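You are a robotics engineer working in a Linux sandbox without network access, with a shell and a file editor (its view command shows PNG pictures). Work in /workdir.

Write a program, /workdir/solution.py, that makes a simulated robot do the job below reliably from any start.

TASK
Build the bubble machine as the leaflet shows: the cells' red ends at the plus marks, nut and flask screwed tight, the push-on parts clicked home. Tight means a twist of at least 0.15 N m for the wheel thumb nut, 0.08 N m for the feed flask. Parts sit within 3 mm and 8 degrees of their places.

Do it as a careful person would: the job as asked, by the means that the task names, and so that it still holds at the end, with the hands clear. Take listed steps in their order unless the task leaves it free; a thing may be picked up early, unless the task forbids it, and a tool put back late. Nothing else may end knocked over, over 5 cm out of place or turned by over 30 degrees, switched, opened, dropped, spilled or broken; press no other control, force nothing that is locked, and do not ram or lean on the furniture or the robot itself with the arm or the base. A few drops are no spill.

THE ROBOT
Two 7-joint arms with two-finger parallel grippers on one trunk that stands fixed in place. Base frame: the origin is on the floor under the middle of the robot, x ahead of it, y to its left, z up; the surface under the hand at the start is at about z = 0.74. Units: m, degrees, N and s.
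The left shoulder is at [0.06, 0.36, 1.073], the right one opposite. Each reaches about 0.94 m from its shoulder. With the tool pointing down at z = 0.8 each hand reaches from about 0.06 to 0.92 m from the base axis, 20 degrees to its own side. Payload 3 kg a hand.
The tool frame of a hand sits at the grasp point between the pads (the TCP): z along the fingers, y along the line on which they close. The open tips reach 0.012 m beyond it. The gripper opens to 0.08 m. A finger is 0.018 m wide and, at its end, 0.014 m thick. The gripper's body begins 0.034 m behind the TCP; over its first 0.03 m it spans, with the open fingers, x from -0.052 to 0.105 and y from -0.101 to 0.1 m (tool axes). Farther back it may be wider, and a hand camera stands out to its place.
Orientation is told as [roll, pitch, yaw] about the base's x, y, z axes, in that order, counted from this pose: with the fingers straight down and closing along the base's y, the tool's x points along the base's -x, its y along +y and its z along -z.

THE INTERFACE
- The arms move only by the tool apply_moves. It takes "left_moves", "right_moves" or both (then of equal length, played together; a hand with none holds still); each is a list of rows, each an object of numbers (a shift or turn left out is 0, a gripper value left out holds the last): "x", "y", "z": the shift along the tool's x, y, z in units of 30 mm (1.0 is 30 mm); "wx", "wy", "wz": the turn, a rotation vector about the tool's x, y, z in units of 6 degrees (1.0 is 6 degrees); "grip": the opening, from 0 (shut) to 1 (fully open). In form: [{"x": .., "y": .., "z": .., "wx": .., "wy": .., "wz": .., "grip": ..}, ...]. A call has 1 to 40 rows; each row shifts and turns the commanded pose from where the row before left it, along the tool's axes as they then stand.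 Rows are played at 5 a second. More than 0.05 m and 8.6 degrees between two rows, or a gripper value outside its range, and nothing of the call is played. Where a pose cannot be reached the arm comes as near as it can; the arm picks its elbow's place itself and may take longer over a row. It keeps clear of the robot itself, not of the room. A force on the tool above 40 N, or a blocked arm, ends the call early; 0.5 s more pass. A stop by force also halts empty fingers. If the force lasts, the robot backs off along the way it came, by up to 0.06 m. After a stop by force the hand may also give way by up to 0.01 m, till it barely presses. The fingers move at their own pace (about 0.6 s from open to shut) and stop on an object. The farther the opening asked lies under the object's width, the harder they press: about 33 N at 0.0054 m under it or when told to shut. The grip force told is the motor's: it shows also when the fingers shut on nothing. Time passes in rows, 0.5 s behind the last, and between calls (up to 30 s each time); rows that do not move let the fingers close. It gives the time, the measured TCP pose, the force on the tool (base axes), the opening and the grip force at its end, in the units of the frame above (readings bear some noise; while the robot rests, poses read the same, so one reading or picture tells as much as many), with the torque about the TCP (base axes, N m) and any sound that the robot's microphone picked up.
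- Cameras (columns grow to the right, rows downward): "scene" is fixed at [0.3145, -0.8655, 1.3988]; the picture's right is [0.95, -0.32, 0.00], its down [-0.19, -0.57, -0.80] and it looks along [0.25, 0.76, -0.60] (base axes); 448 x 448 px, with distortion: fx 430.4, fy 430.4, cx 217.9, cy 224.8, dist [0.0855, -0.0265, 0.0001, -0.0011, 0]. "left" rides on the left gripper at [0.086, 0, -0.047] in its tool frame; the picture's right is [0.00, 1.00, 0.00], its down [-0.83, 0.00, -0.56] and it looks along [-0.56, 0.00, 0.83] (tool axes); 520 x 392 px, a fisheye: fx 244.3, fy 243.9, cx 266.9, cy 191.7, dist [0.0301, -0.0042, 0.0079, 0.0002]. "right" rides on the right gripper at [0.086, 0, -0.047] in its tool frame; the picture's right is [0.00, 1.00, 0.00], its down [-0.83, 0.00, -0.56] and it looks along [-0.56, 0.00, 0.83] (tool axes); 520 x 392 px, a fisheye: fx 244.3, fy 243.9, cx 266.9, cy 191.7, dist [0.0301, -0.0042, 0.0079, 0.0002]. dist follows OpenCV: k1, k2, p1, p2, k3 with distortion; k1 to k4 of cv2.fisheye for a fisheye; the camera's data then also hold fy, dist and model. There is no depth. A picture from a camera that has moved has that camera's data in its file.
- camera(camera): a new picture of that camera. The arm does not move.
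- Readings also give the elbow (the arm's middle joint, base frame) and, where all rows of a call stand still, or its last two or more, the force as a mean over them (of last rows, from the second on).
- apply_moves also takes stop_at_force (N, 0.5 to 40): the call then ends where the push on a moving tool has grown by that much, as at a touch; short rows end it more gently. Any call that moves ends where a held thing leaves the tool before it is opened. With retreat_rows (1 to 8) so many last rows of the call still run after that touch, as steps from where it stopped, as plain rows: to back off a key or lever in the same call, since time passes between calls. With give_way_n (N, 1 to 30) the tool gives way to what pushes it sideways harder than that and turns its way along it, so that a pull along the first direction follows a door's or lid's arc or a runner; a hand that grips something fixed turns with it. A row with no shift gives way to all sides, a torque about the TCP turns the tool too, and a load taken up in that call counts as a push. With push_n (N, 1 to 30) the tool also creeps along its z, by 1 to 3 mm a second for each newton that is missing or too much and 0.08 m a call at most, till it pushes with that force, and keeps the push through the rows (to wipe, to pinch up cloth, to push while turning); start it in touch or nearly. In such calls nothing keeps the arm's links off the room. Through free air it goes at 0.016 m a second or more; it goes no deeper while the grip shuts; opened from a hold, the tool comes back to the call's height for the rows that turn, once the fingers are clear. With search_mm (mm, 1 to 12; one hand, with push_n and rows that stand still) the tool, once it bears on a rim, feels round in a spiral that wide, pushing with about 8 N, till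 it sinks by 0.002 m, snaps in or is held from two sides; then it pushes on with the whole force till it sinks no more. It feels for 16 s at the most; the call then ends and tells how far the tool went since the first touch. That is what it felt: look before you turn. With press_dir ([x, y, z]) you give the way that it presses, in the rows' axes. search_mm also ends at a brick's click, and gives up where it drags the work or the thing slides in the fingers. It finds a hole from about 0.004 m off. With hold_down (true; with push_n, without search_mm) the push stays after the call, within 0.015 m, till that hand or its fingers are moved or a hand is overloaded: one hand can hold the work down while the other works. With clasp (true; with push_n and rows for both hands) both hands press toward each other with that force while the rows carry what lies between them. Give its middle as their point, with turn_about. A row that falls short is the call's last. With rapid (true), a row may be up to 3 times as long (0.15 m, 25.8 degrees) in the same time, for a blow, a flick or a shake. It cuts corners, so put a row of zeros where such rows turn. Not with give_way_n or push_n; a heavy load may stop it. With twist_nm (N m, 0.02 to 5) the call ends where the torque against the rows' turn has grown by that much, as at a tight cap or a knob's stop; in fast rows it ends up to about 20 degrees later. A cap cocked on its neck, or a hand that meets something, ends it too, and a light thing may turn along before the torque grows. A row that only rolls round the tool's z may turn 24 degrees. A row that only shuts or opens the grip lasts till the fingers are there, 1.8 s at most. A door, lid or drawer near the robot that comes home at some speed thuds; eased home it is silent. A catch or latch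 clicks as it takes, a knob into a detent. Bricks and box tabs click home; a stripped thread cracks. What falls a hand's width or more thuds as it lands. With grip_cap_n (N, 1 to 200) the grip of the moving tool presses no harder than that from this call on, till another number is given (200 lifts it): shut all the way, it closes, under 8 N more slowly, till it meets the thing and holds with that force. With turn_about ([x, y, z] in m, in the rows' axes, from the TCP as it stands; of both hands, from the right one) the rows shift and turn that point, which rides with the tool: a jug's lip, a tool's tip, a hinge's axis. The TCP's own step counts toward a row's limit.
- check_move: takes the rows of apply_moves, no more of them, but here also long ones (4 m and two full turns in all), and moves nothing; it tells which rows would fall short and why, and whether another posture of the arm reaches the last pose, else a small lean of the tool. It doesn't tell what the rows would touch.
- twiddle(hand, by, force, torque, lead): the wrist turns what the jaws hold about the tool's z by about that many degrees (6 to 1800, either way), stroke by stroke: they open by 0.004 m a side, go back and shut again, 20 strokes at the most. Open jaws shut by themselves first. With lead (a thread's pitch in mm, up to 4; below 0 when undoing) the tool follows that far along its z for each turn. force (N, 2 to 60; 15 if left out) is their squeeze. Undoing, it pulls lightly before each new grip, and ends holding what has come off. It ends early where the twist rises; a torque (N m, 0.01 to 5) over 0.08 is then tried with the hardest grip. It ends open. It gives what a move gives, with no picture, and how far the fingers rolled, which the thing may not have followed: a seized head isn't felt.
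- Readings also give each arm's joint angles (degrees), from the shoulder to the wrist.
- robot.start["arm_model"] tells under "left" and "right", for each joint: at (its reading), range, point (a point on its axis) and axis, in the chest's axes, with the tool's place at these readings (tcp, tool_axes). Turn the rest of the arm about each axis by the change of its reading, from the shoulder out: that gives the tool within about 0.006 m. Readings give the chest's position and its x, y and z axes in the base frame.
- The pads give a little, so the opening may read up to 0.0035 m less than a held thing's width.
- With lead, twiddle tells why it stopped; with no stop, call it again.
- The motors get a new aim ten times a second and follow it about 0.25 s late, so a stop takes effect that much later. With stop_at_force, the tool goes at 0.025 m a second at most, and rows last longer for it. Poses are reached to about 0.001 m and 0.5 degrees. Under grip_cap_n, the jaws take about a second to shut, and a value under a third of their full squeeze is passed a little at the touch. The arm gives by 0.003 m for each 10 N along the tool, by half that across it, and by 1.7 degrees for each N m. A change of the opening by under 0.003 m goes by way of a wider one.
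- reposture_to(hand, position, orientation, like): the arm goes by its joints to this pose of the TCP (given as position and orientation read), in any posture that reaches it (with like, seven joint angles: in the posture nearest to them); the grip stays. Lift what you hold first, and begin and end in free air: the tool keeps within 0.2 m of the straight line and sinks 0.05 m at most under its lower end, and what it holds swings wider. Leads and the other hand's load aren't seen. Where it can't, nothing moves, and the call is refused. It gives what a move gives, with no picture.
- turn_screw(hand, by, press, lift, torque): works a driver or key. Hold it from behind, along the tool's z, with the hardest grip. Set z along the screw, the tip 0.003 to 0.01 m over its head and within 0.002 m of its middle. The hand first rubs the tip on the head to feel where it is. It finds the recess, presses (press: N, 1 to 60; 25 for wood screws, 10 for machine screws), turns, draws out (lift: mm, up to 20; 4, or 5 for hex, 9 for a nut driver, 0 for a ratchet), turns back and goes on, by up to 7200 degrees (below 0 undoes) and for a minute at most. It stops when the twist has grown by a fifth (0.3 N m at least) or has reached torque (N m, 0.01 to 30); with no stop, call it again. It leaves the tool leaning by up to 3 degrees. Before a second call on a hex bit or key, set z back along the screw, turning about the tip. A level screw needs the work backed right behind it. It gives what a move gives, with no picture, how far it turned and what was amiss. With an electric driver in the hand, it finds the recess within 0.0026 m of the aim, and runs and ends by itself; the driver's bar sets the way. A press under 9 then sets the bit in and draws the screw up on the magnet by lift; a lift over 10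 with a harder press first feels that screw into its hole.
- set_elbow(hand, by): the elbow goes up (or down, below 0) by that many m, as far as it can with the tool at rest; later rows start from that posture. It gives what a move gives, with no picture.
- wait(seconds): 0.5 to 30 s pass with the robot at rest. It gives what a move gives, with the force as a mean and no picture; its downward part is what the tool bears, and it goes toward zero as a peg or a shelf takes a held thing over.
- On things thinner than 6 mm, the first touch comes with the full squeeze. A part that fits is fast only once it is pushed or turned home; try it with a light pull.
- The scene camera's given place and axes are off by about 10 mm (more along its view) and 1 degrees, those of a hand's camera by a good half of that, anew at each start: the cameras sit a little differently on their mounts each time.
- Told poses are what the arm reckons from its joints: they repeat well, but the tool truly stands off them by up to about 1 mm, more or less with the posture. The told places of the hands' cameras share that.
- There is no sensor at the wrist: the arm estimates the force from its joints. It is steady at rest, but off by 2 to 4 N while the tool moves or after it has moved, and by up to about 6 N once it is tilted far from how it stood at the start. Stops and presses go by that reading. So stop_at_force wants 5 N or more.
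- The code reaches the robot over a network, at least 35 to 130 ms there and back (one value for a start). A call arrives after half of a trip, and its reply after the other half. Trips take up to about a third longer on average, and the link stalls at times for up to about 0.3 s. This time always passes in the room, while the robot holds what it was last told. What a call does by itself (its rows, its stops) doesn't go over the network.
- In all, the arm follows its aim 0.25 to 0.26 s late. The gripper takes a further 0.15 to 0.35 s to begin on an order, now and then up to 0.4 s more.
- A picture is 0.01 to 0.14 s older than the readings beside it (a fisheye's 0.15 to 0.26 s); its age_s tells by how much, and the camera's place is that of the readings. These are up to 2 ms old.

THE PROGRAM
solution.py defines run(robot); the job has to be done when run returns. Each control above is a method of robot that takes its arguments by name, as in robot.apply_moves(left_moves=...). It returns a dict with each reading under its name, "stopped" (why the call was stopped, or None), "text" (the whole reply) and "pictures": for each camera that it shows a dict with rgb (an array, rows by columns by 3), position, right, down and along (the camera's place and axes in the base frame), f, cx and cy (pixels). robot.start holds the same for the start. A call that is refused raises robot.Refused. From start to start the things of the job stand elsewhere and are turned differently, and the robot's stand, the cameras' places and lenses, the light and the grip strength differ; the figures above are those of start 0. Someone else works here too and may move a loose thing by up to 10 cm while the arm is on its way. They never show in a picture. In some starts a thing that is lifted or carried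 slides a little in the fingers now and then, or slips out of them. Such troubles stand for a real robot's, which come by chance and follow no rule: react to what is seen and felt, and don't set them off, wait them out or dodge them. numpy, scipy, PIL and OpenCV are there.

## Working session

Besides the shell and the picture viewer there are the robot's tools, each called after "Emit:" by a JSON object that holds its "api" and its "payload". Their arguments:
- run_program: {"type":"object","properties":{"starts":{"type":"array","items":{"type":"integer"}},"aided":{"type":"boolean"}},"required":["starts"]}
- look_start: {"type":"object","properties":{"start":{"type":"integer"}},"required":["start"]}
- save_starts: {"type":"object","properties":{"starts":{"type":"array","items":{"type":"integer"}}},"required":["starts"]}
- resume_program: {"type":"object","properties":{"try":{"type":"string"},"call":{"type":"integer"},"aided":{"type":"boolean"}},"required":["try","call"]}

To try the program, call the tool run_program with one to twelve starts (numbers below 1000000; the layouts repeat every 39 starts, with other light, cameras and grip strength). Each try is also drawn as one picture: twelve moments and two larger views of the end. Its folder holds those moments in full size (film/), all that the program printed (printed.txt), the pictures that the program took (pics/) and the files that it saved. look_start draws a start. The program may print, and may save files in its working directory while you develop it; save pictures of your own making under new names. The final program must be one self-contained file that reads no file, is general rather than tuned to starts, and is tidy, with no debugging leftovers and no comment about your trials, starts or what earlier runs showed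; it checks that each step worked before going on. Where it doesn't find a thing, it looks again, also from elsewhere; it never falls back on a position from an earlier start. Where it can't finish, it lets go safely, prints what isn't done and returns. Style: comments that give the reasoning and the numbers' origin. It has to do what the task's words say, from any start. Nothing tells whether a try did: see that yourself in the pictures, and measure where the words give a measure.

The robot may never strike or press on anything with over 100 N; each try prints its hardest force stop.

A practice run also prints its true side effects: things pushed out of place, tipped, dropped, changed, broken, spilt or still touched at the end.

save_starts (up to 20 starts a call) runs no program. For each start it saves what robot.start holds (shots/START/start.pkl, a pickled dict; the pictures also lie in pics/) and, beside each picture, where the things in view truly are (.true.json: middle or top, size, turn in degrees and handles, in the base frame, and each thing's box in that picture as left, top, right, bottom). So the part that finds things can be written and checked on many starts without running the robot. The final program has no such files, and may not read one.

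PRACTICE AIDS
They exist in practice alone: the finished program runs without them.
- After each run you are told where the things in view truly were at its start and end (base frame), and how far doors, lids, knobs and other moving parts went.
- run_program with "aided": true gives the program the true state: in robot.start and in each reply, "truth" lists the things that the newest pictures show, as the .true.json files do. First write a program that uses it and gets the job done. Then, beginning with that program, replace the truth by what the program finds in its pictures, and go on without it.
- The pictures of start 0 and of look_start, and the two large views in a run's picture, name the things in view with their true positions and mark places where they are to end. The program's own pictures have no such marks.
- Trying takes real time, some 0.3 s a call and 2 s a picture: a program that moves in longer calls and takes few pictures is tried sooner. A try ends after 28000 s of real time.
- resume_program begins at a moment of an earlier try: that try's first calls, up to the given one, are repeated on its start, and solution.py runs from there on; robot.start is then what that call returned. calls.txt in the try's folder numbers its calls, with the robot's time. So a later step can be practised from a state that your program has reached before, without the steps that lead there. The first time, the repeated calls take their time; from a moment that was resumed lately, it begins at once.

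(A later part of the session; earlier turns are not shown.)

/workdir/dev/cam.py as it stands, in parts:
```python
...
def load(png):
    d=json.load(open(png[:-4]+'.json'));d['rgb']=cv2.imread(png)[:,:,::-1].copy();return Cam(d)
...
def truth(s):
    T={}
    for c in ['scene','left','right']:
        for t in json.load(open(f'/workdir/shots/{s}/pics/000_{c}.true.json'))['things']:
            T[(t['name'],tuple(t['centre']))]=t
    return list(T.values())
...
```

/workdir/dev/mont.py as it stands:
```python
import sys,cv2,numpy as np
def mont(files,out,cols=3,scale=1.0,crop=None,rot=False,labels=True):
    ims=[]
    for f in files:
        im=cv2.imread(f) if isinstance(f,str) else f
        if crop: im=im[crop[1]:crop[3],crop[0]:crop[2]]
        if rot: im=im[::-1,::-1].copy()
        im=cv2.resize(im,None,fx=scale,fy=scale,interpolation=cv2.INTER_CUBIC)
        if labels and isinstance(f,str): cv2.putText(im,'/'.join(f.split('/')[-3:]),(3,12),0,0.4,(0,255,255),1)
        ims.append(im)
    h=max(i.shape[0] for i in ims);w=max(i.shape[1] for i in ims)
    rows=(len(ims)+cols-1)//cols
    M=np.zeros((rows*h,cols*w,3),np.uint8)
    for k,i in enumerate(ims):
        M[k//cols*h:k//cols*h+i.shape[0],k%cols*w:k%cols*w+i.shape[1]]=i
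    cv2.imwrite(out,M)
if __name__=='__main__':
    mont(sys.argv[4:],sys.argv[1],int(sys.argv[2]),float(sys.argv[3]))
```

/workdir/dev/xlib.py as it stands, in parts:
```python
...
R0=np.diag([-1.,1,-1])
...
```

View /workdir/v/a.png

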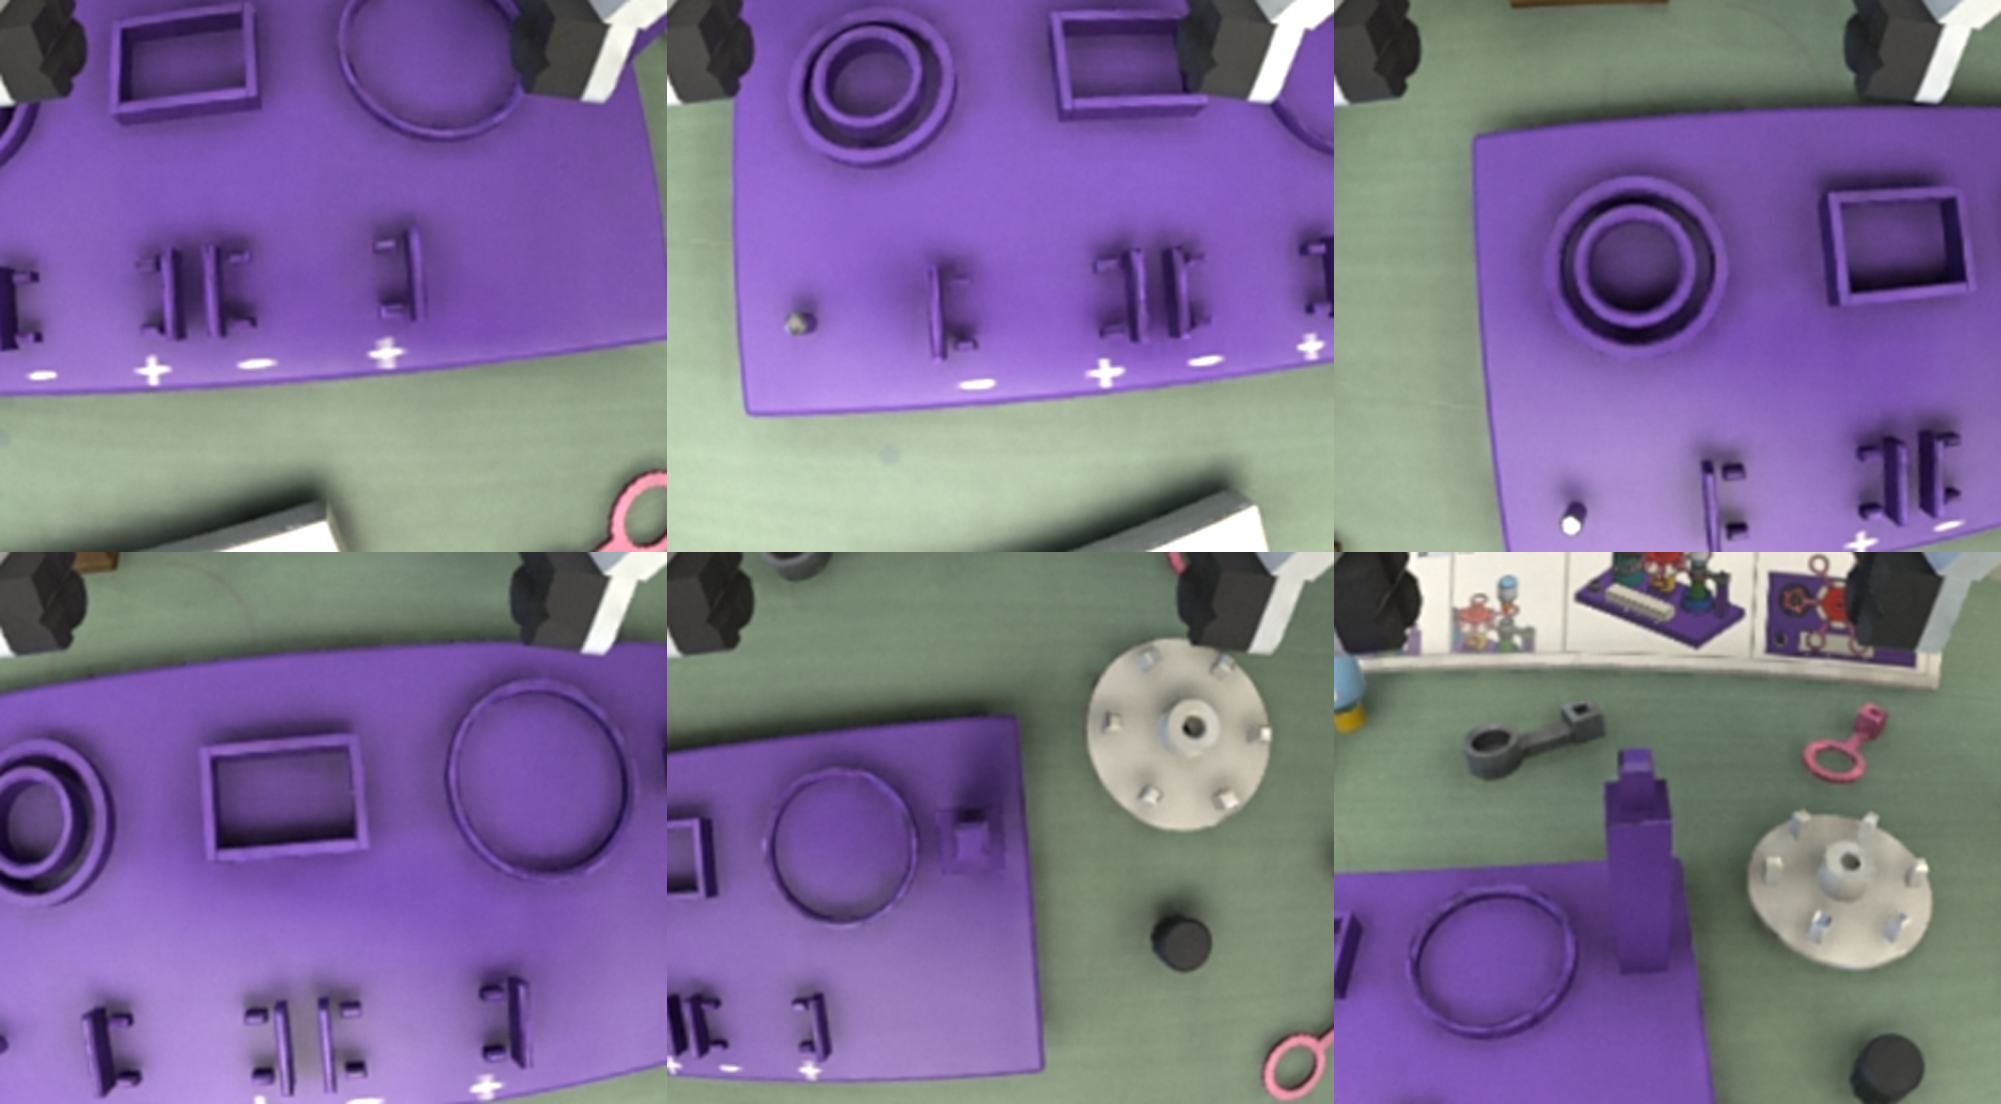

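View /workdir/v/b.png

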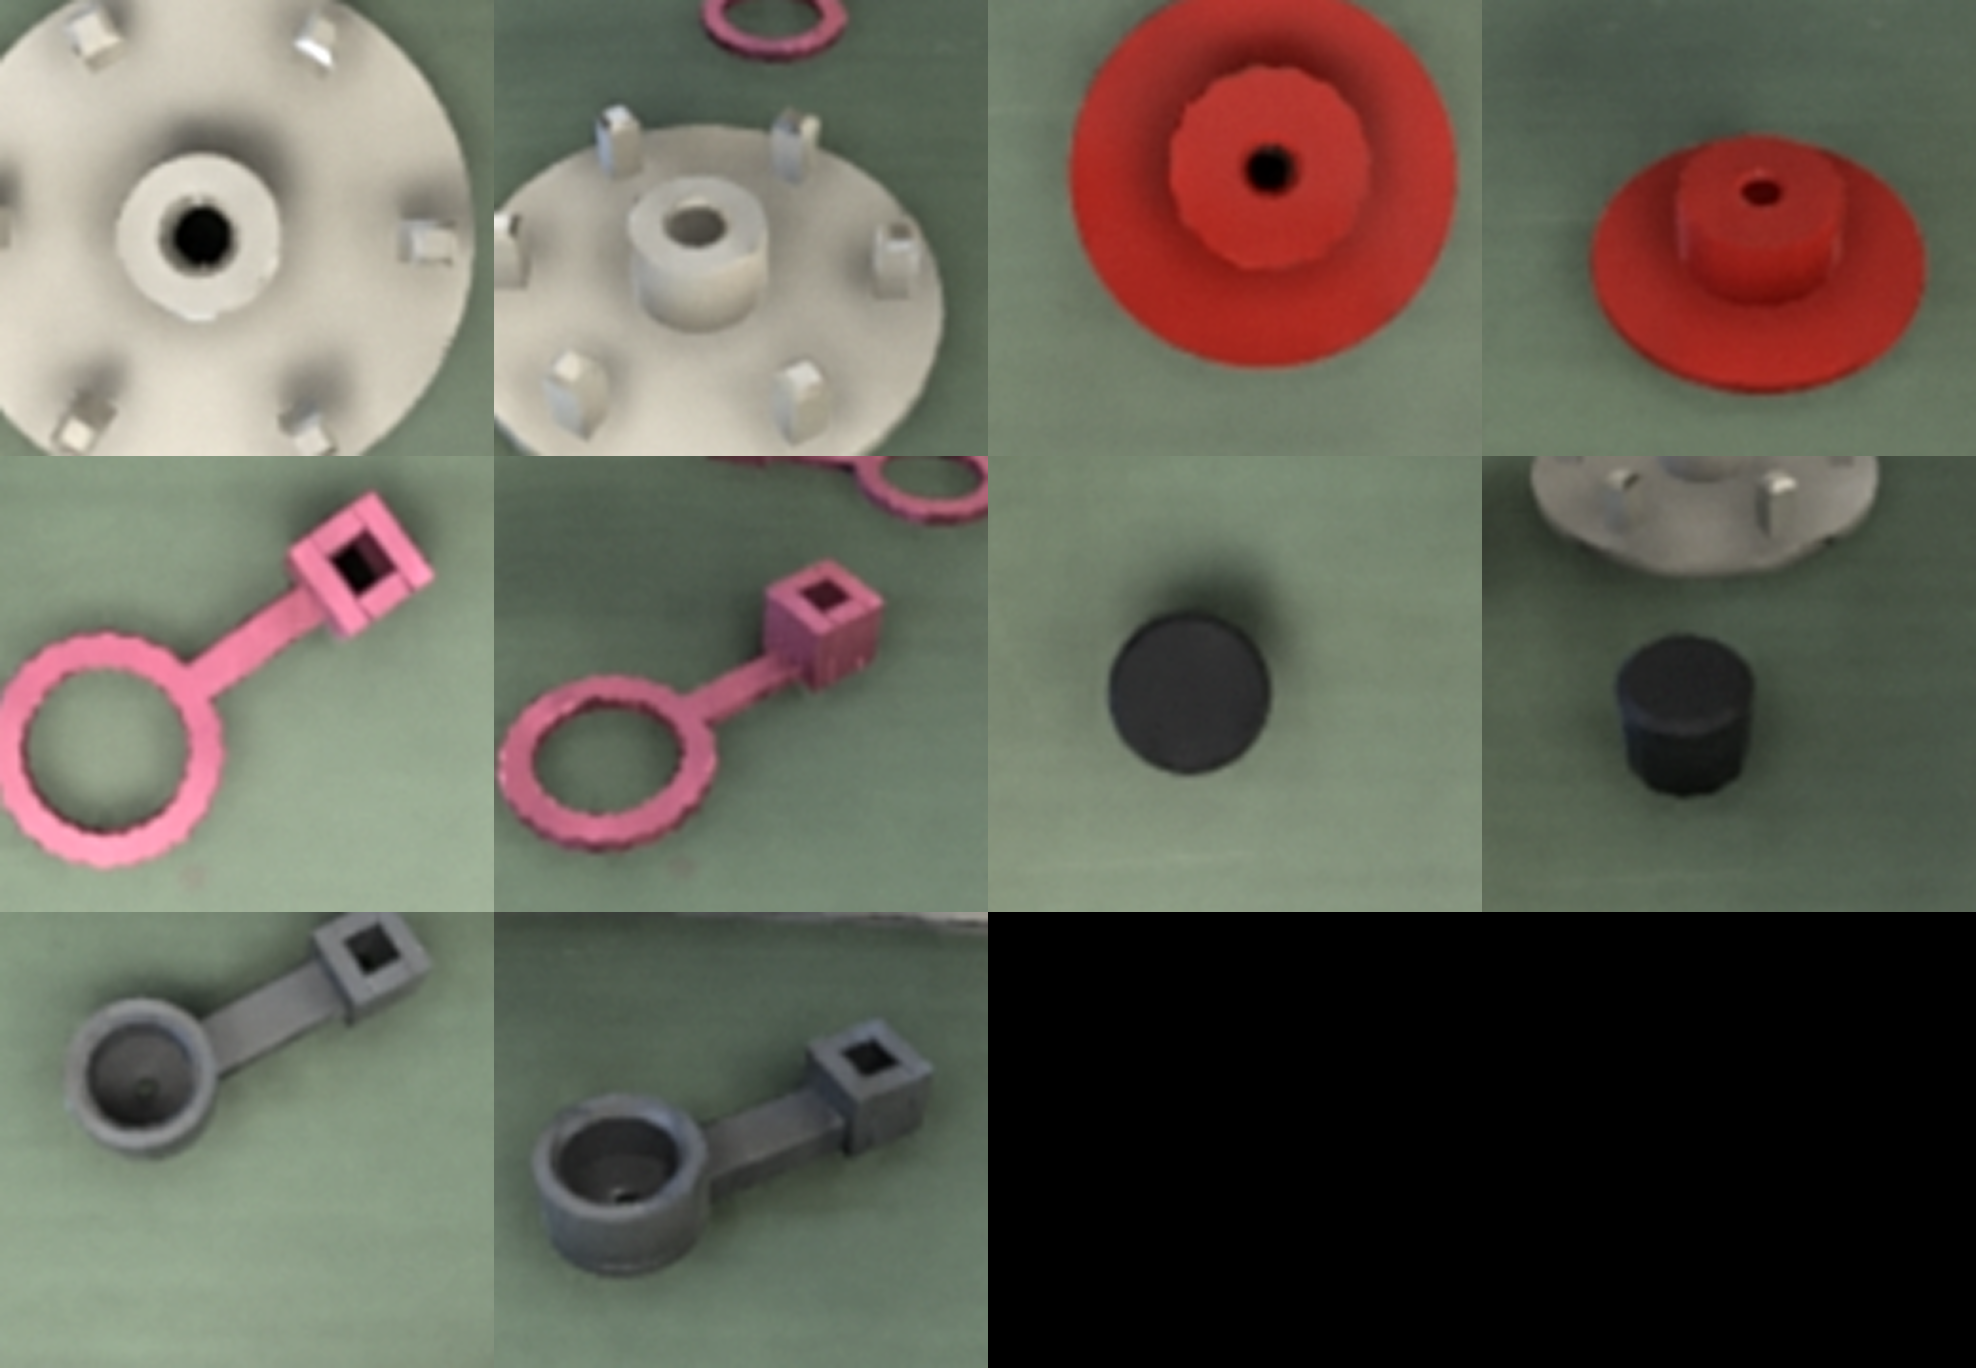

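View /workdir/v/c.png

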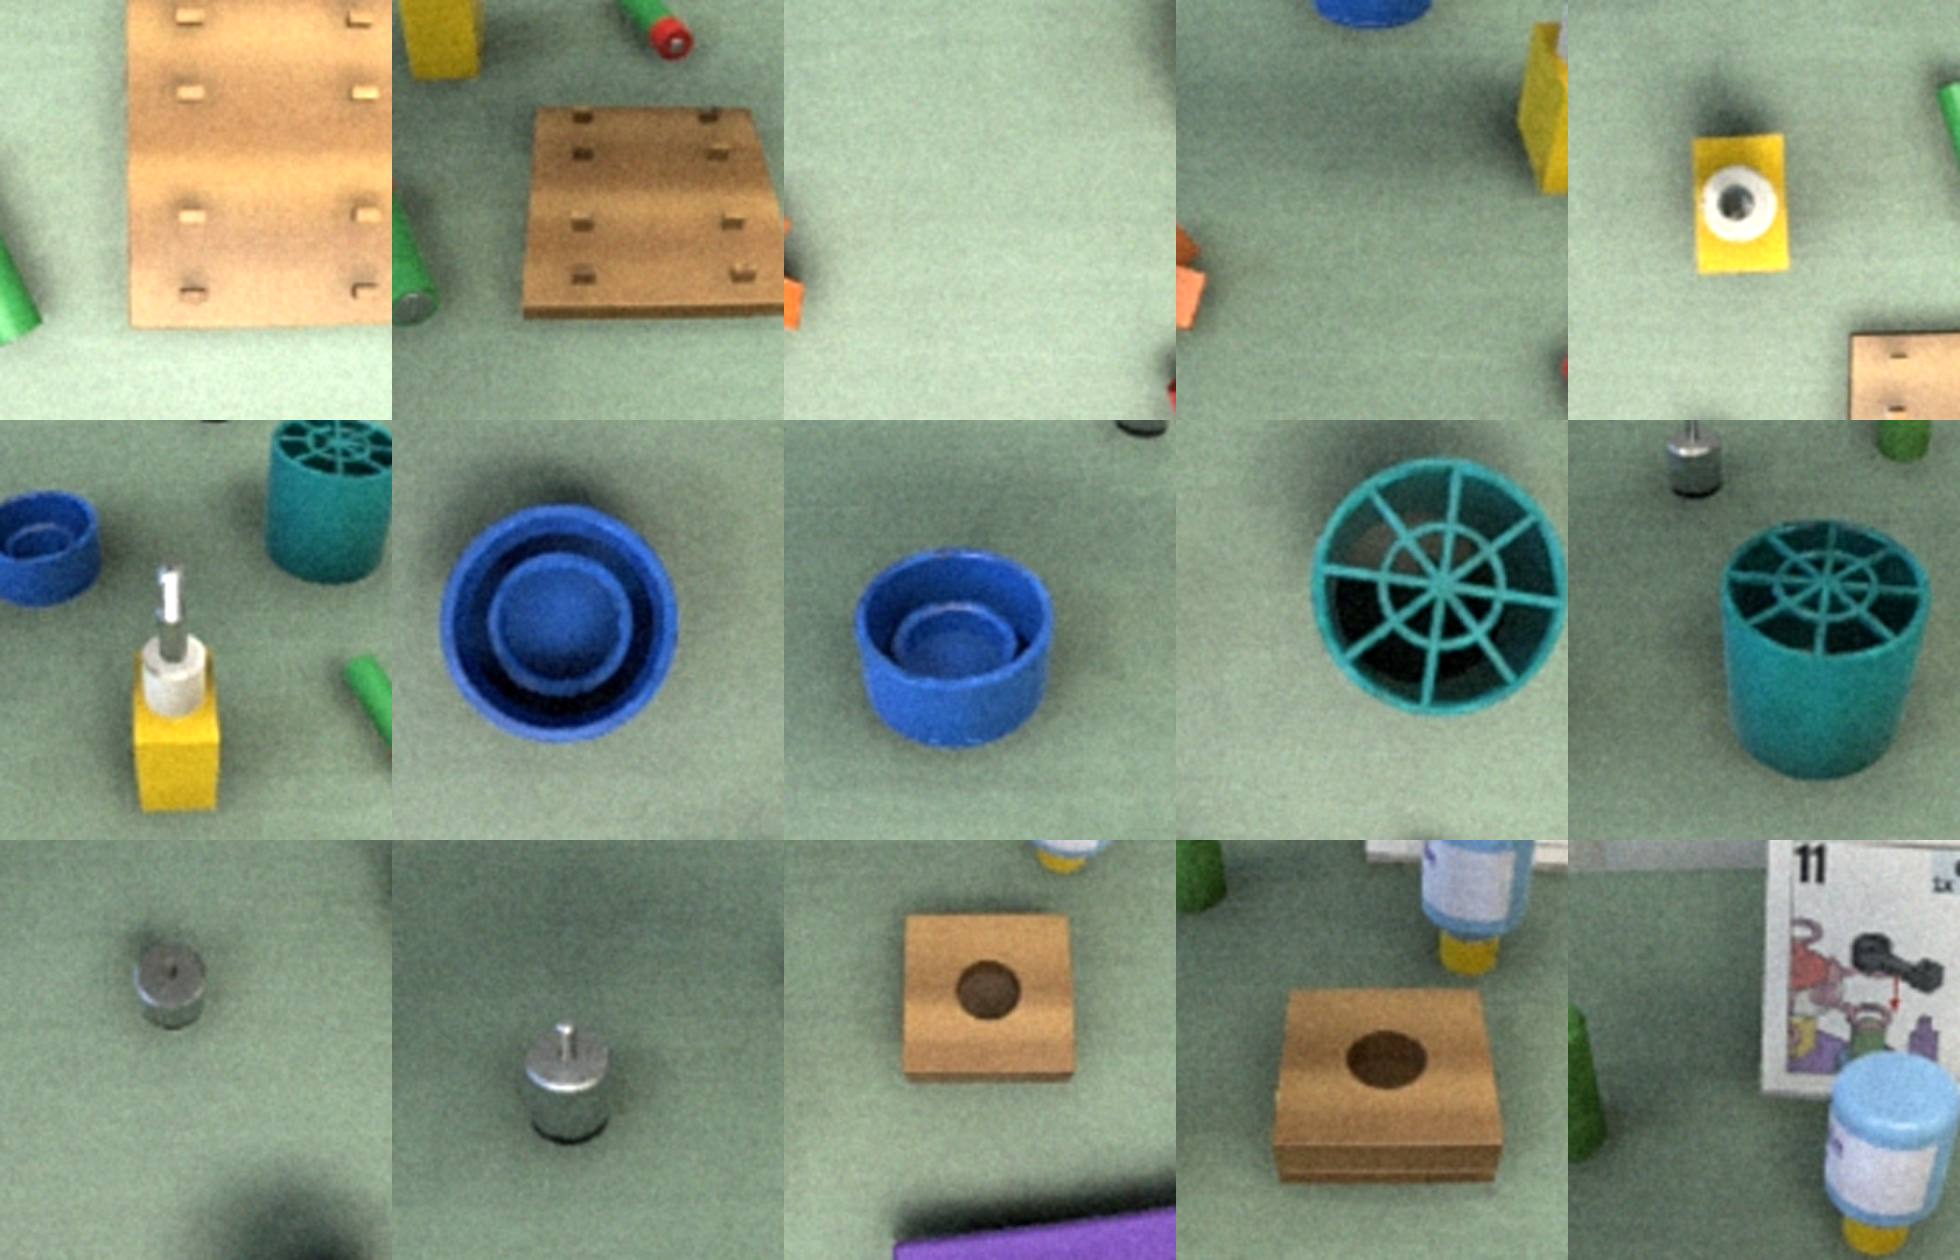

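```bash
cd /workdir/dev; python3 - <<'E'
from cam import *
import collections
D=collections.defaultdict(list)
for s in range(39):
    T=truth(s);b=[t for t in T if t['name']=='machine base'][0]
    for t in T:
        D[t['name']].append((*t['centre'],t['centre'][0]-b['centre'][0],t['centre'][1]-b['centre'][1],t['tilt'],*t['size']))
        if t['tilt'] or t['foot_top_z'][0]!=0.74: print(s,t)
for k,v in D.items():
    v=np.array(v);print(k,'\n  ',v.min(0).round(3),'\n  ',v.max(0).round(3))
for s in range(0,39,3):
    d=pickle.load(open(f'../shots/{s}/start.pkl','rb'))
    print(s,d['left_position'],d['left_orientation'],d['right_position'],d['right_orientation'],d['chest position'])
    for h in ('left','right'):
        p=d['pictures'][h];R0=np.diag([-1.,1,-1])
        from scipy.spatial.transform import Rotation as Rot
        R=Rot.from_euler('xyz',d[h+'_orientation'],degrees=True).as_matrix()@R0
        print('   ',(R.T@(p['position']-d[h+'_position'])).round(4),(R.T@p['along']).round(3),p['f'],p['fy'],p['cx'],p['cy'],p['dist'],p['rgb'].shape)
E
cd ..; python3 dev/mont.py v/a.png 4 0.95 $(for i in 1 2 3 4 5 6 7 8 9 10 11 12 13 14 15 16; do echo shots/$i/pics/000_left.png; done)
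```

```text
2 {'name': 'battery cell', 'centre': [0.422, 0.219, 0.75], 'size': [0.05, 0.014, 0.014], 'yaw': 125.0, 'tilt': 8, 'foot_top_z': [0.74, 0.76]}
3 {'name': 'battery cell', 'centre': [0.53, 0.004, 0.753], 'size': [0.05, 0.014, 0.014], 'yaw': -86.0, 'tilt': 0, 'foot_top_z': [0.746, 0.76], 'box': [409, 149, 434, 161]}
4 {'name': 'battery cell', 'centre': [0.366, 0.216, 0.753], 'size': [0.05, 0.014, 0.014], 'yaw': -88.0, 'tilt': 0, 'foot_top_z': [0.746, 0.76]}
4 {'name': 'battery cell', 'centre': [0.412, 0.218, 0.753], 'size': [0.05, 0.014, 0.014], 'yaw': -88.0, 'tilt': 0, 'foot_top_z': [0.746, 0.76], 'box': [510, -15, 513, -10]}
5 {'name': 'battery cell', 'centre': [0.486, 0.194, 0.747], 'size': [0.05, 0.014, 0.014], 'yaw': 148.0, 'tilt': 121, 'foot_top_z': [0.738, 0.756], 'box': [542, 83, 547, 92]}
6 {'name': 'battery cell', 'centre': [0.538, 0.164, 0.753], 'size': [0.05, 0.014, 0.014], 'yaw': -102.0, 'tilt': 0, 'foot_top_z': [0.746, 0.76], 'box': [462, 146, 485, 164]}
8 {'name': 'battery cell', 'centre': [0.477, 0.36, 0.747], 'size': [0.05, 0.014, 0.014], 'yaw': 2.0, 'tilt': 165, 'foot_top_z': [0.739, 0.755], 'box': [519, 54, 547, 96]}
9 {'name': 'battery cell', 'centre': [0.36, 0.086, 0.752], 'size': [0.05, 0.014, 0.014], 'yaw': 1.0, 'tilt': 12, 'foot_top_z': [0.74, 0.763], 'box': [467, -47, 511, 4]}
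10 {'name': 'battery cell', 'centre': [0.502, 0.124, 0.753], 'size': [0.05, 0.014, 0.014], 'yaw': -97.0, 'tilt': 0, 'foot_top_z': [0.746, 0.76], 'box': [474, 148, 493, 161]}
11 {'name': 'battery cell', 'centre': [0.448, 0.188, 0.75], 'size': [0.05, 0.014, 0.014], 'yaw': -21.0, 'tilt': 9, 'foot_top_z': [0.74, 0.761], 'box': [469, 68, 499, 108]}
13 {'name': 'battery cell', 'centre': [0.485, 0.1, 0.753], 'size': [0.05, 0.014, 0.014], 'yaw': 169.0, 'tilt': 0, 'foot_top_z': [0.746, 0.76], 'box': [472, 109, 500, 147]}
14 {'name': 'battery cell', 'centre': [0.445, 0.233, 0.747], 'size': [0.05, 0.014, 0.014], 'yaw': 110.0, 'tilt': 112, 'foot_top_z': [0.738, 0.756], 'box': [498, 12, 532, 47]}
15 {'name': 'battery cell', 'centre': [0.545, 0.265, 0.75], 'size': [0.05, 0.014, 0.014], 'yaw': 55.0, 'tilt': 10, 'foot_top_z': [0.739, 0.761]}
17 {'name': 'battery cell', 'centre': [0.395, 0.154, 0.747], 'size': [0.05, 0.014, 0.014], 'yaw': 135.0, 'tilt': 14, 'foot_top_z': [0.739, 0.755], 'box': [444, 16, 484, 56]}
17 {'name': 'battery cell', 'centre': [0.512, 0.186, 0.753], 'size': [0.05, 0.014, 0.014], 'yaw': -176.0, 'tilt': 0, 'foot_top_z': [0.746, 0.76], 'box': [456, 88, 476, 121]}
18 {'name': 'battery cell', 'centre': [0.44, 0.15, 0.747], 'size': [0.05, 0.014, 0.014], 'yaw': 47.0, 'tilt': 145, 'foot_top_z': [0.737, 0.757], 'box': [487, 10, 509, 47]}
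18 {'name': 'battery cell', 'centre': [0.512, 0.214, 0.747], 'size': [0.05, 0.014, 0.014], 'yaw': -33.0, 'tilt': 152, 'foot_top_z': [0.738, 0.756], 'box': [495, 56, 527, 97]}
19 {'name': 'battery cell', 'centre': [0.54, 0.23, 0.747], 'size': [0.05, 0.014, 0.014], 'yaw': -54.0, 'tilt': 31, 'foot_top_z': [0.738, 0.756], 'box': [491, 72, 517, 100]}
20 {'name': 'battery cell', 'centre': [0.274, 0.155, 0.747], 'size': [0.05, 0.014, 0.014], 'yaw': 4.0, 'tilt': 99, 'foot_top_z': [0.739, 0.755]}
21 {'name': 'battery cell', 'centre': [0.473, -0.012, 0.747], 'size': [0.05, 0.014, 0.014], 'yaw': -7.0, 'tilt': 158, 'foot_top_z': [0.738, 0.756], 'box': [445, 58, 471, 93]}
22 {'name': 'battery cell', 'centre': [0.481, 0.126, 0.753], 'size': [0.05, 0.014, 0.014], 'yaw': -180.0, 'tilt': 0, 'foot_top_z': [0.746, 0.76], 'box': [500, 81, 524, 117]}
22 {'name': 'battery cell', 'centre': [0.516, 0.203, 0.751], 'size': [0.05, 0.014, 0.014], 'yaw': 59.0, 'tilt': 14, 'foot_top_z': [0.739, 0.763], 'box': [521, 112, 532, 132]}
23 {'name': 'battery cell', 'centre': [0.527, 0.17, 0.747], 'size': [0.05, 0.014, 0.014], 'yaw': 113.0, 'tilt': 126, 'foot_top_z': [0.737, 0.757], 'box': [429, 125, 454, 144]}
24 {'name': 'battery cell', 'centre': [0.443, 0.24, 0.753], 'size': [0.05, 0.014, 0.014], 'yaw': 14.0, 'tilt': 2, 'foot_top_z': [0.746, 0.76], 'box': [488, 25, 519, 70]}
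24 {'name': 'battery cell', 'centre': [0.468, 0.335, 0.75], 'size': [0.05, 0.014, 0.014], 'yaw': 76.0, 'tilt': 13, 'foot_top_z': [0.739, 0.762], 'box': [520, 62, 539, 85]}
26 {'name': 'battery cell', 'centre': [0.57, 0.262, 0.747], 'size': [0.05, 0.014, 0.014], 'yaw': -161.0, 'tilt': 141, 'foot_top_z': [0.737, 0.757], 'box': [521, 137, 536, 165]}
30 {'name': 'battery cell', 'centre': [0.565, 0.126, 0.753], 'size': [0.05, 0.014, 0.014], 'yaw': -174.0, 'tilt': 22, 'foot_top_z': [0.744, 0.762], 'box': [477, 110, 494, 139]}
31 {'name': 'battery cell', 'centre': [0.543, 0.16, 0.753], 'size': [0.05, 0.014, 0.014], 'yaw': 81.0, 'tilt': 16, 'foot_top_z': [0.744, 0.761], 'box': [474, 97, 501, 118]}
32 {'name': 'battery cell', 'centre': [0.405, 0.08, 0.75], 'size': [0.05, 0.014, 0.014], 'yaw': -154.0, 'tilt': 10, 'foot_top_z': [0.739, 0.761], 'box': [491, 93, 506, 126]}
32 {'name': 'battery cell', 'centre': [0.546, 0.159, 0.747], 'size': [0.05, 0.014, 0.014], 'yaw': 165.0, 'tilt': 105, 'foot_top_z': [0.739, 0.755], 'box': [487, 167, 505, 192]}
33 {'name': 'battery cell', 'centre': [0.509, 0.156, 0.747], 'size': [0.05, 0.014, 0.014], 'yaw': 114.0, 'tilt': 119, 'foot_top_z': [0.738, 0.756], 'box': [468, 133, 497, 156]}
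34 {'name': 'battery cell', 'centre': [0.44, 0.17, 0.753], 'size': [0.05, 0.014, 0.014], 'yaw': -87.0, 'tilt': 0, 'foot_top_z': [0.746, 0.76], 'box': [471, 89, 500, 108]}
34 {'name': 'battery cell', 'centre': [0.485, 0.229, 0.75], 'size': [0.05, 0.014, 0.014], 'yaw': -73.0, 'tilt': 8, 'foot_top_z': [0.74, 0.76], 'box': [485, 117, 510, 140]}
36 {'name': 'battery cell', 'centre': [0.419, 0.173, 0.747], 'size': [0.05, 0.014, 0.014], 'yaw': 27.0, 'tilt': 44, 'foot_top_z': [0.737, 0.757], 'box': [490, 70, 511, 110]}
38 {'name': 'battery cell', 'centre': [0.519, 0.102, 0.752], 'size': [0.05, 0.014, 0.014], 'yaw': -105.0, 'tilt': 13, 'foot_top_z': [0.739, 0.764], 'box': [458, 37, 490, 64]}
machine base 
   [ 0.42  -0.204  0.792  0.     0.     0.     0.267  0.14   0.105] 
   [0.735 0.068 0.792 0.    0.    0.    0.267 0.14  0.105]
battery cell 
   [ 0.274 -0.012  0.747 -0.201  0.084  0.     0.05   0.014  0.014] 
   [6.31e-01 3.88e-01 7.53e-01 4.80e-02 3.84e-01 1.65e+02 5.00e-02 1.40e-02
 1.40e-02]
wheel gearbox 
   [ 0.336 -0.131  0.785 -0.189 -0.029  0.     0.036  0.024  0.091] 
   [0.811 0.455 0.785 0.246 0.441 0.    0.036 0.024 0.091]
drip dish 
   [ 0.379  0.108  0.753 -0.157  0.205  0.     0.052  0.052  0.026] 
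   [0.741 0.45  0.753 0.187 0.471 0.    0.052 0.052 0.026]
foam wick 
   [ 0.317  0.039  0.766 -0.177  0.013  0.     0.026  0.026  0.052] 
   [0.89  0.468 0.766 0.283 0.447 0.    0.026 0.026 0.052]
bubble wand 
   [ 0.291 -0.615  0.747 -0.188 -0.487  0.     0.067  0.034  0.014] 
   [0.875 0.11  0.747 0.235 0.112 0.    0.067 0.034 0.014]
wheel hub 
   [ 0.395 -0.48   0.749 -0.184 -0.405  0.     0.082  0.082  0.018] 
   [ 0.816 -0.075  0.749  0.283 -0.032  0.     0.082  0.082  0.018]
battery cover 
   [ 0.294 -0.132  0.75  -0.165 -0.066  0.     0.13   0.032  0.02 ] 
   [0.649 0.206 0.75  0.035 0.265 0.    0.13  0.032 0.02 ]
speed knob 
   [ 0.286 -0.328  0.749 -0.19  -0.298  0.     0.022  0.022  0.018] 
   [0.793 0.251 0.749 0.167 0.207 0.    0.022 0.022 0.018]
fan motor 
   [ 0.252 -0.183  0.759 -0.179 -0.181  0.     0.024  0.024  0.038] 
   [0.904 0.504 0.759 0.236 0.46  0.    0.024 0.024 0.038]
0 [0.6436, 0.2345, 1.0784] [0.0, -0.1, -0.1] [0.5361, -0.2478, 1.0921] [0.0, -0.1, 0.0] [-0.0001, -0.0, 1.0731]
    [ 0.0871 -0.0005 -0.0467] [-0.562 -0.     0.827] 244.3 243.9 266.9 191.7 [ 0.0301 -0.0042  0.0079  0.0002] (392, 520, 3)
    [ 0.0851  0.     -0.048 ] [-0.562 -0.001  0.827] 244.3 243.9 266.9 191.7 [ 0.0301 -0.0042  0.0079  0.0002] (392, 520, 3)
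3 [0.686, 0.1347, 1.0761] [0.0, 0.0, 0.0] [0.4463, -0.2948, 1.069] [0.0, 0.0, 0.0] [-0.0002, -0.0, 1.073]
    [ 0.0852  0.0007 -0.0466] [-0.562 -0.001  0.827] 244.3 243.9 266.9 191.7 [ 0.0301 -0.0042  0.0079  0.0002] (392, 520, 3)
    [ 0.0864 -0.0001 -0.0478] [-0.563 -0.     0.827] 244.3 243.9 266.9 191.7 [ 0.0301 -0.0042  0.0079  0.0002] (392, 520, 3)
6 [0.6174, 0.3248, 1.0774] [0.0, 0.0, 0.0] [0.5005, -0.1663, 0.9996] [0.0, 0.0, 0.0] [-0.0, -0.0001, 1.0731]
    [ 0.0854  0.0013 -0.0465] [-0.561 -0.001  0.828] 244.3 243.9 266.9 191.7 [ 0.0301 -0.0042  0.0079  0.0002] (392, 520, 3)
    [ 0.0865 -0.0002 -0.0478] [-0.561 -0.     0.828] 244.3 243.9 266.9 191.7 [ 0.0301 -0.0042  0.0079  0.0002] (392, 520, 3)
9 [0.5837, 0.1422, 1.0297] [-0.1, 0.1, 0.1] [0.6193, -0.2694, 1.0691] [0.0, 0.0, 0.0] [-0.0001, 0.0003, 1.073]
    [ 0.0858 -0.0009 -0.0465] [-0.563  0.001  0.826] 244.3 243.9 266.9 191.7 [ 0.0301 -0.0042  0.0079  0.0002] (392, 520, 3)
    [ 0.0856  0.0003 -0.0478] [-0.562  0.     0.827] 244.3 243.9 266.9 191.7 [ 0.0301 -0.0042  0.0079  0.0002] (392, 520, 3)
12 [0.5484, 0.128, 1.0528] [0.0, 0.0, 0.0] [0.5225, -0.3421, 1.0261] [0.0, 0.0, 0.0] [0.0001, -0.0, 1.073]
    [ 0.0847 -0.0006 -0.0466] [-0.563  0.002  0.827] 244.3 243.9 266.9 191.7 [ 0.0301 -0.0042  0.0079  0.0002] (392, 520, 3)
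    [ 0.0859  0.0007 -0.0478] [-0.563  0.002  0.827] 244.3 243.9 266.9 191.7 [ 0.0301 -0.0042  0.0079  0.0002] (392, 520, 3)
15 [0.4731, 0.243, 1.0175] [0.0, 0.0, 0.0] [0.6317, -0.249, 0.9858] [0.0, 0.0, 0.0] [0.0001, -0.0002, 1.073]
    [ 0.0845 -0.0005 -0.0465] [-0.563  0.001  0.826] 244.3 243.9 266.9 191.7 [ 0.0301 -0.0042  0.0079  0.0002] (392, 520, 3)
    [ 0.0859  0.0004 -0.0478] [-0.564  0.001  0.826] 244.3 243.9 266.9 191.7 [ 0.0301 -0.0042  0.0079  0.0002] (392, 520, 3)
18 [0.5774, 0.2953, 1.0394] [0.0, 0.0, 0.0] [0.6169, -0.237, 1.0412] [0.1, 0.1, 0.0] [0.0001, 0.0002, 1.0731]
    [ 0.085  -0.0005 -0.0465] [-0.562 -0.001  0.827] 244.3 243.9 266.9 191.7 [ 0.0301 -0.0042  0.0079  0.0002] (392, 520, 3)
    [ 0.0859  0.0002 -0.0475] [-0.564 -0.001  0.826] 244.3 243.9 266.9 191.7 [ 0.0301 -0.0042  0.0079  0.0002] (392, 520, 3)
21 [0.6187, 0.1981, 0.9943] [0.0, 0.0, 0.0] [0.5499, -0.3522, 1.0899] [0.0, 0.1, 0.2] [0.0001, 0.0002, 1.0731]
    [ 0.0859  0.0011 -0.0465] [-0.563 -0.001  0.826] 244.3 243.9 266.9 191.7 [ 0.0301 -0.0042  0.0079  0.0002] (392, 520, 3)
    [ 0.0862 -0.0003 -0.0476] [-0.563 -0.002  0.826] 244.3 243.9 266.9 191.7 [ 0.0301 -0.0042  0.0079  0.0002] (392, 520, 3)
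24 [0.5149, 0.3075, 1.0221] [0.0, 0.1, -0.1] [0.5822, -0.1437, 1.051] [0.0, 0.0, 0.0] [-0.0, 0.0003, 1.0732]
    [ 0.0866  0.0008 -0.0466] [-0.563  0.001  0.827] 244.3 243.9 266.9 191.7 [ 0.0301 -0.0042  0.0079  0.0002] (392, 520, 3)
    [ 0.0858 -0.0006 -0.0478] [-0.563  0.     0.827] 244.3 243.9 266.9 191.7 [ 0.0301 -0.0042  0.0079  0.0002] (392, 520, 3)
27 [0.5961, 0.3002, 1.0529] [-0.1, -0.1, 0.2] [0.5841, -0.2083, 1.0652] [0.0, 0.0, -0.1] [0.0001, 0.0, 1.073]
    [ 0.0852  0.0006 -0.0462] [-0.563 -0.001  0.826] 244.3 243.9 266.9 191.7 [ 0.0301 -0.0042  0.0079  0.0002] (392, 520, 3)
    [ 0.0865  0.0002 -0.0478] [-0.563  0.001  0.827] 244.3 243.9 266.9 191.7 [ 0.0301 -0.0042  0.0079  0.0002] (392, 520, 3)
30 [0.5553, 0.0968, 0.9865] [0.0, 0.0, 0.0] [0.5654, -0.3049, 1.0646] [0.0, 0.0, 0.0] [-0.0001, -0.0001, 1.0729]
    [ 0.0859  0.0013 -0.0465] [-0.562 -0.001  0.827] 244.3 243.9 266.9 191.7 [ 0.0301 -0.0042  0.0079  0.0002] (392, 520, 3)
    [ 0.0857 -0.0005 -0.0477] [-0.562 -0.001  0.827] 244.3 243.9 266.9 191.7 [ 0.0301 -0.0042  0.0079  0.0002] (392, 520, 3)
33 [0.4741, 0.2, 1.018] [0.0, 0.0, 0.0] [0.4953, -0.1918, 0.9869] [0.0, 0.0, 0.0] [0.0001, 0.0001, 1.073]
    [ 0.0841 -0.0008 -0.0459] [-0.563  0.001  0.827] 244.3 243.9 266.9 191.7 [ 0.0301 -0.0042  0.0079  0.0002] (392, 520, 3)
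    [ 0.086   0.0006 -0.0478] [-0.562  0.001  0.827] 244.3 243.9 266.9 191.7 [ 0.0301 -0.0042  0.0079  0.0002] (392, 520, 3)
36 [0.5083, 0.1453, 0.9917] [0.0, -0.1, 0.0] [0.4965, -0.2021, 1.0028] [0.0, 0.0, 0.0] [-0.0001, 0.0001, 1.073]
    [ 0.087   0.0003 -0.0467] [-0.564 -0.     0.826] 244.3 243.9 266.9 191.7 [ 0.0301 -0.0042  0.0079  0.0002] (392, 520, 3)
    [ 0.0855 -0.0005 -0.0478] [-0.564  0.     0.826] 244.3 243.9 266.9 191.7 [ 0.0301 -0.0042  0.0079  0.0002] (392, 520, 3)
```

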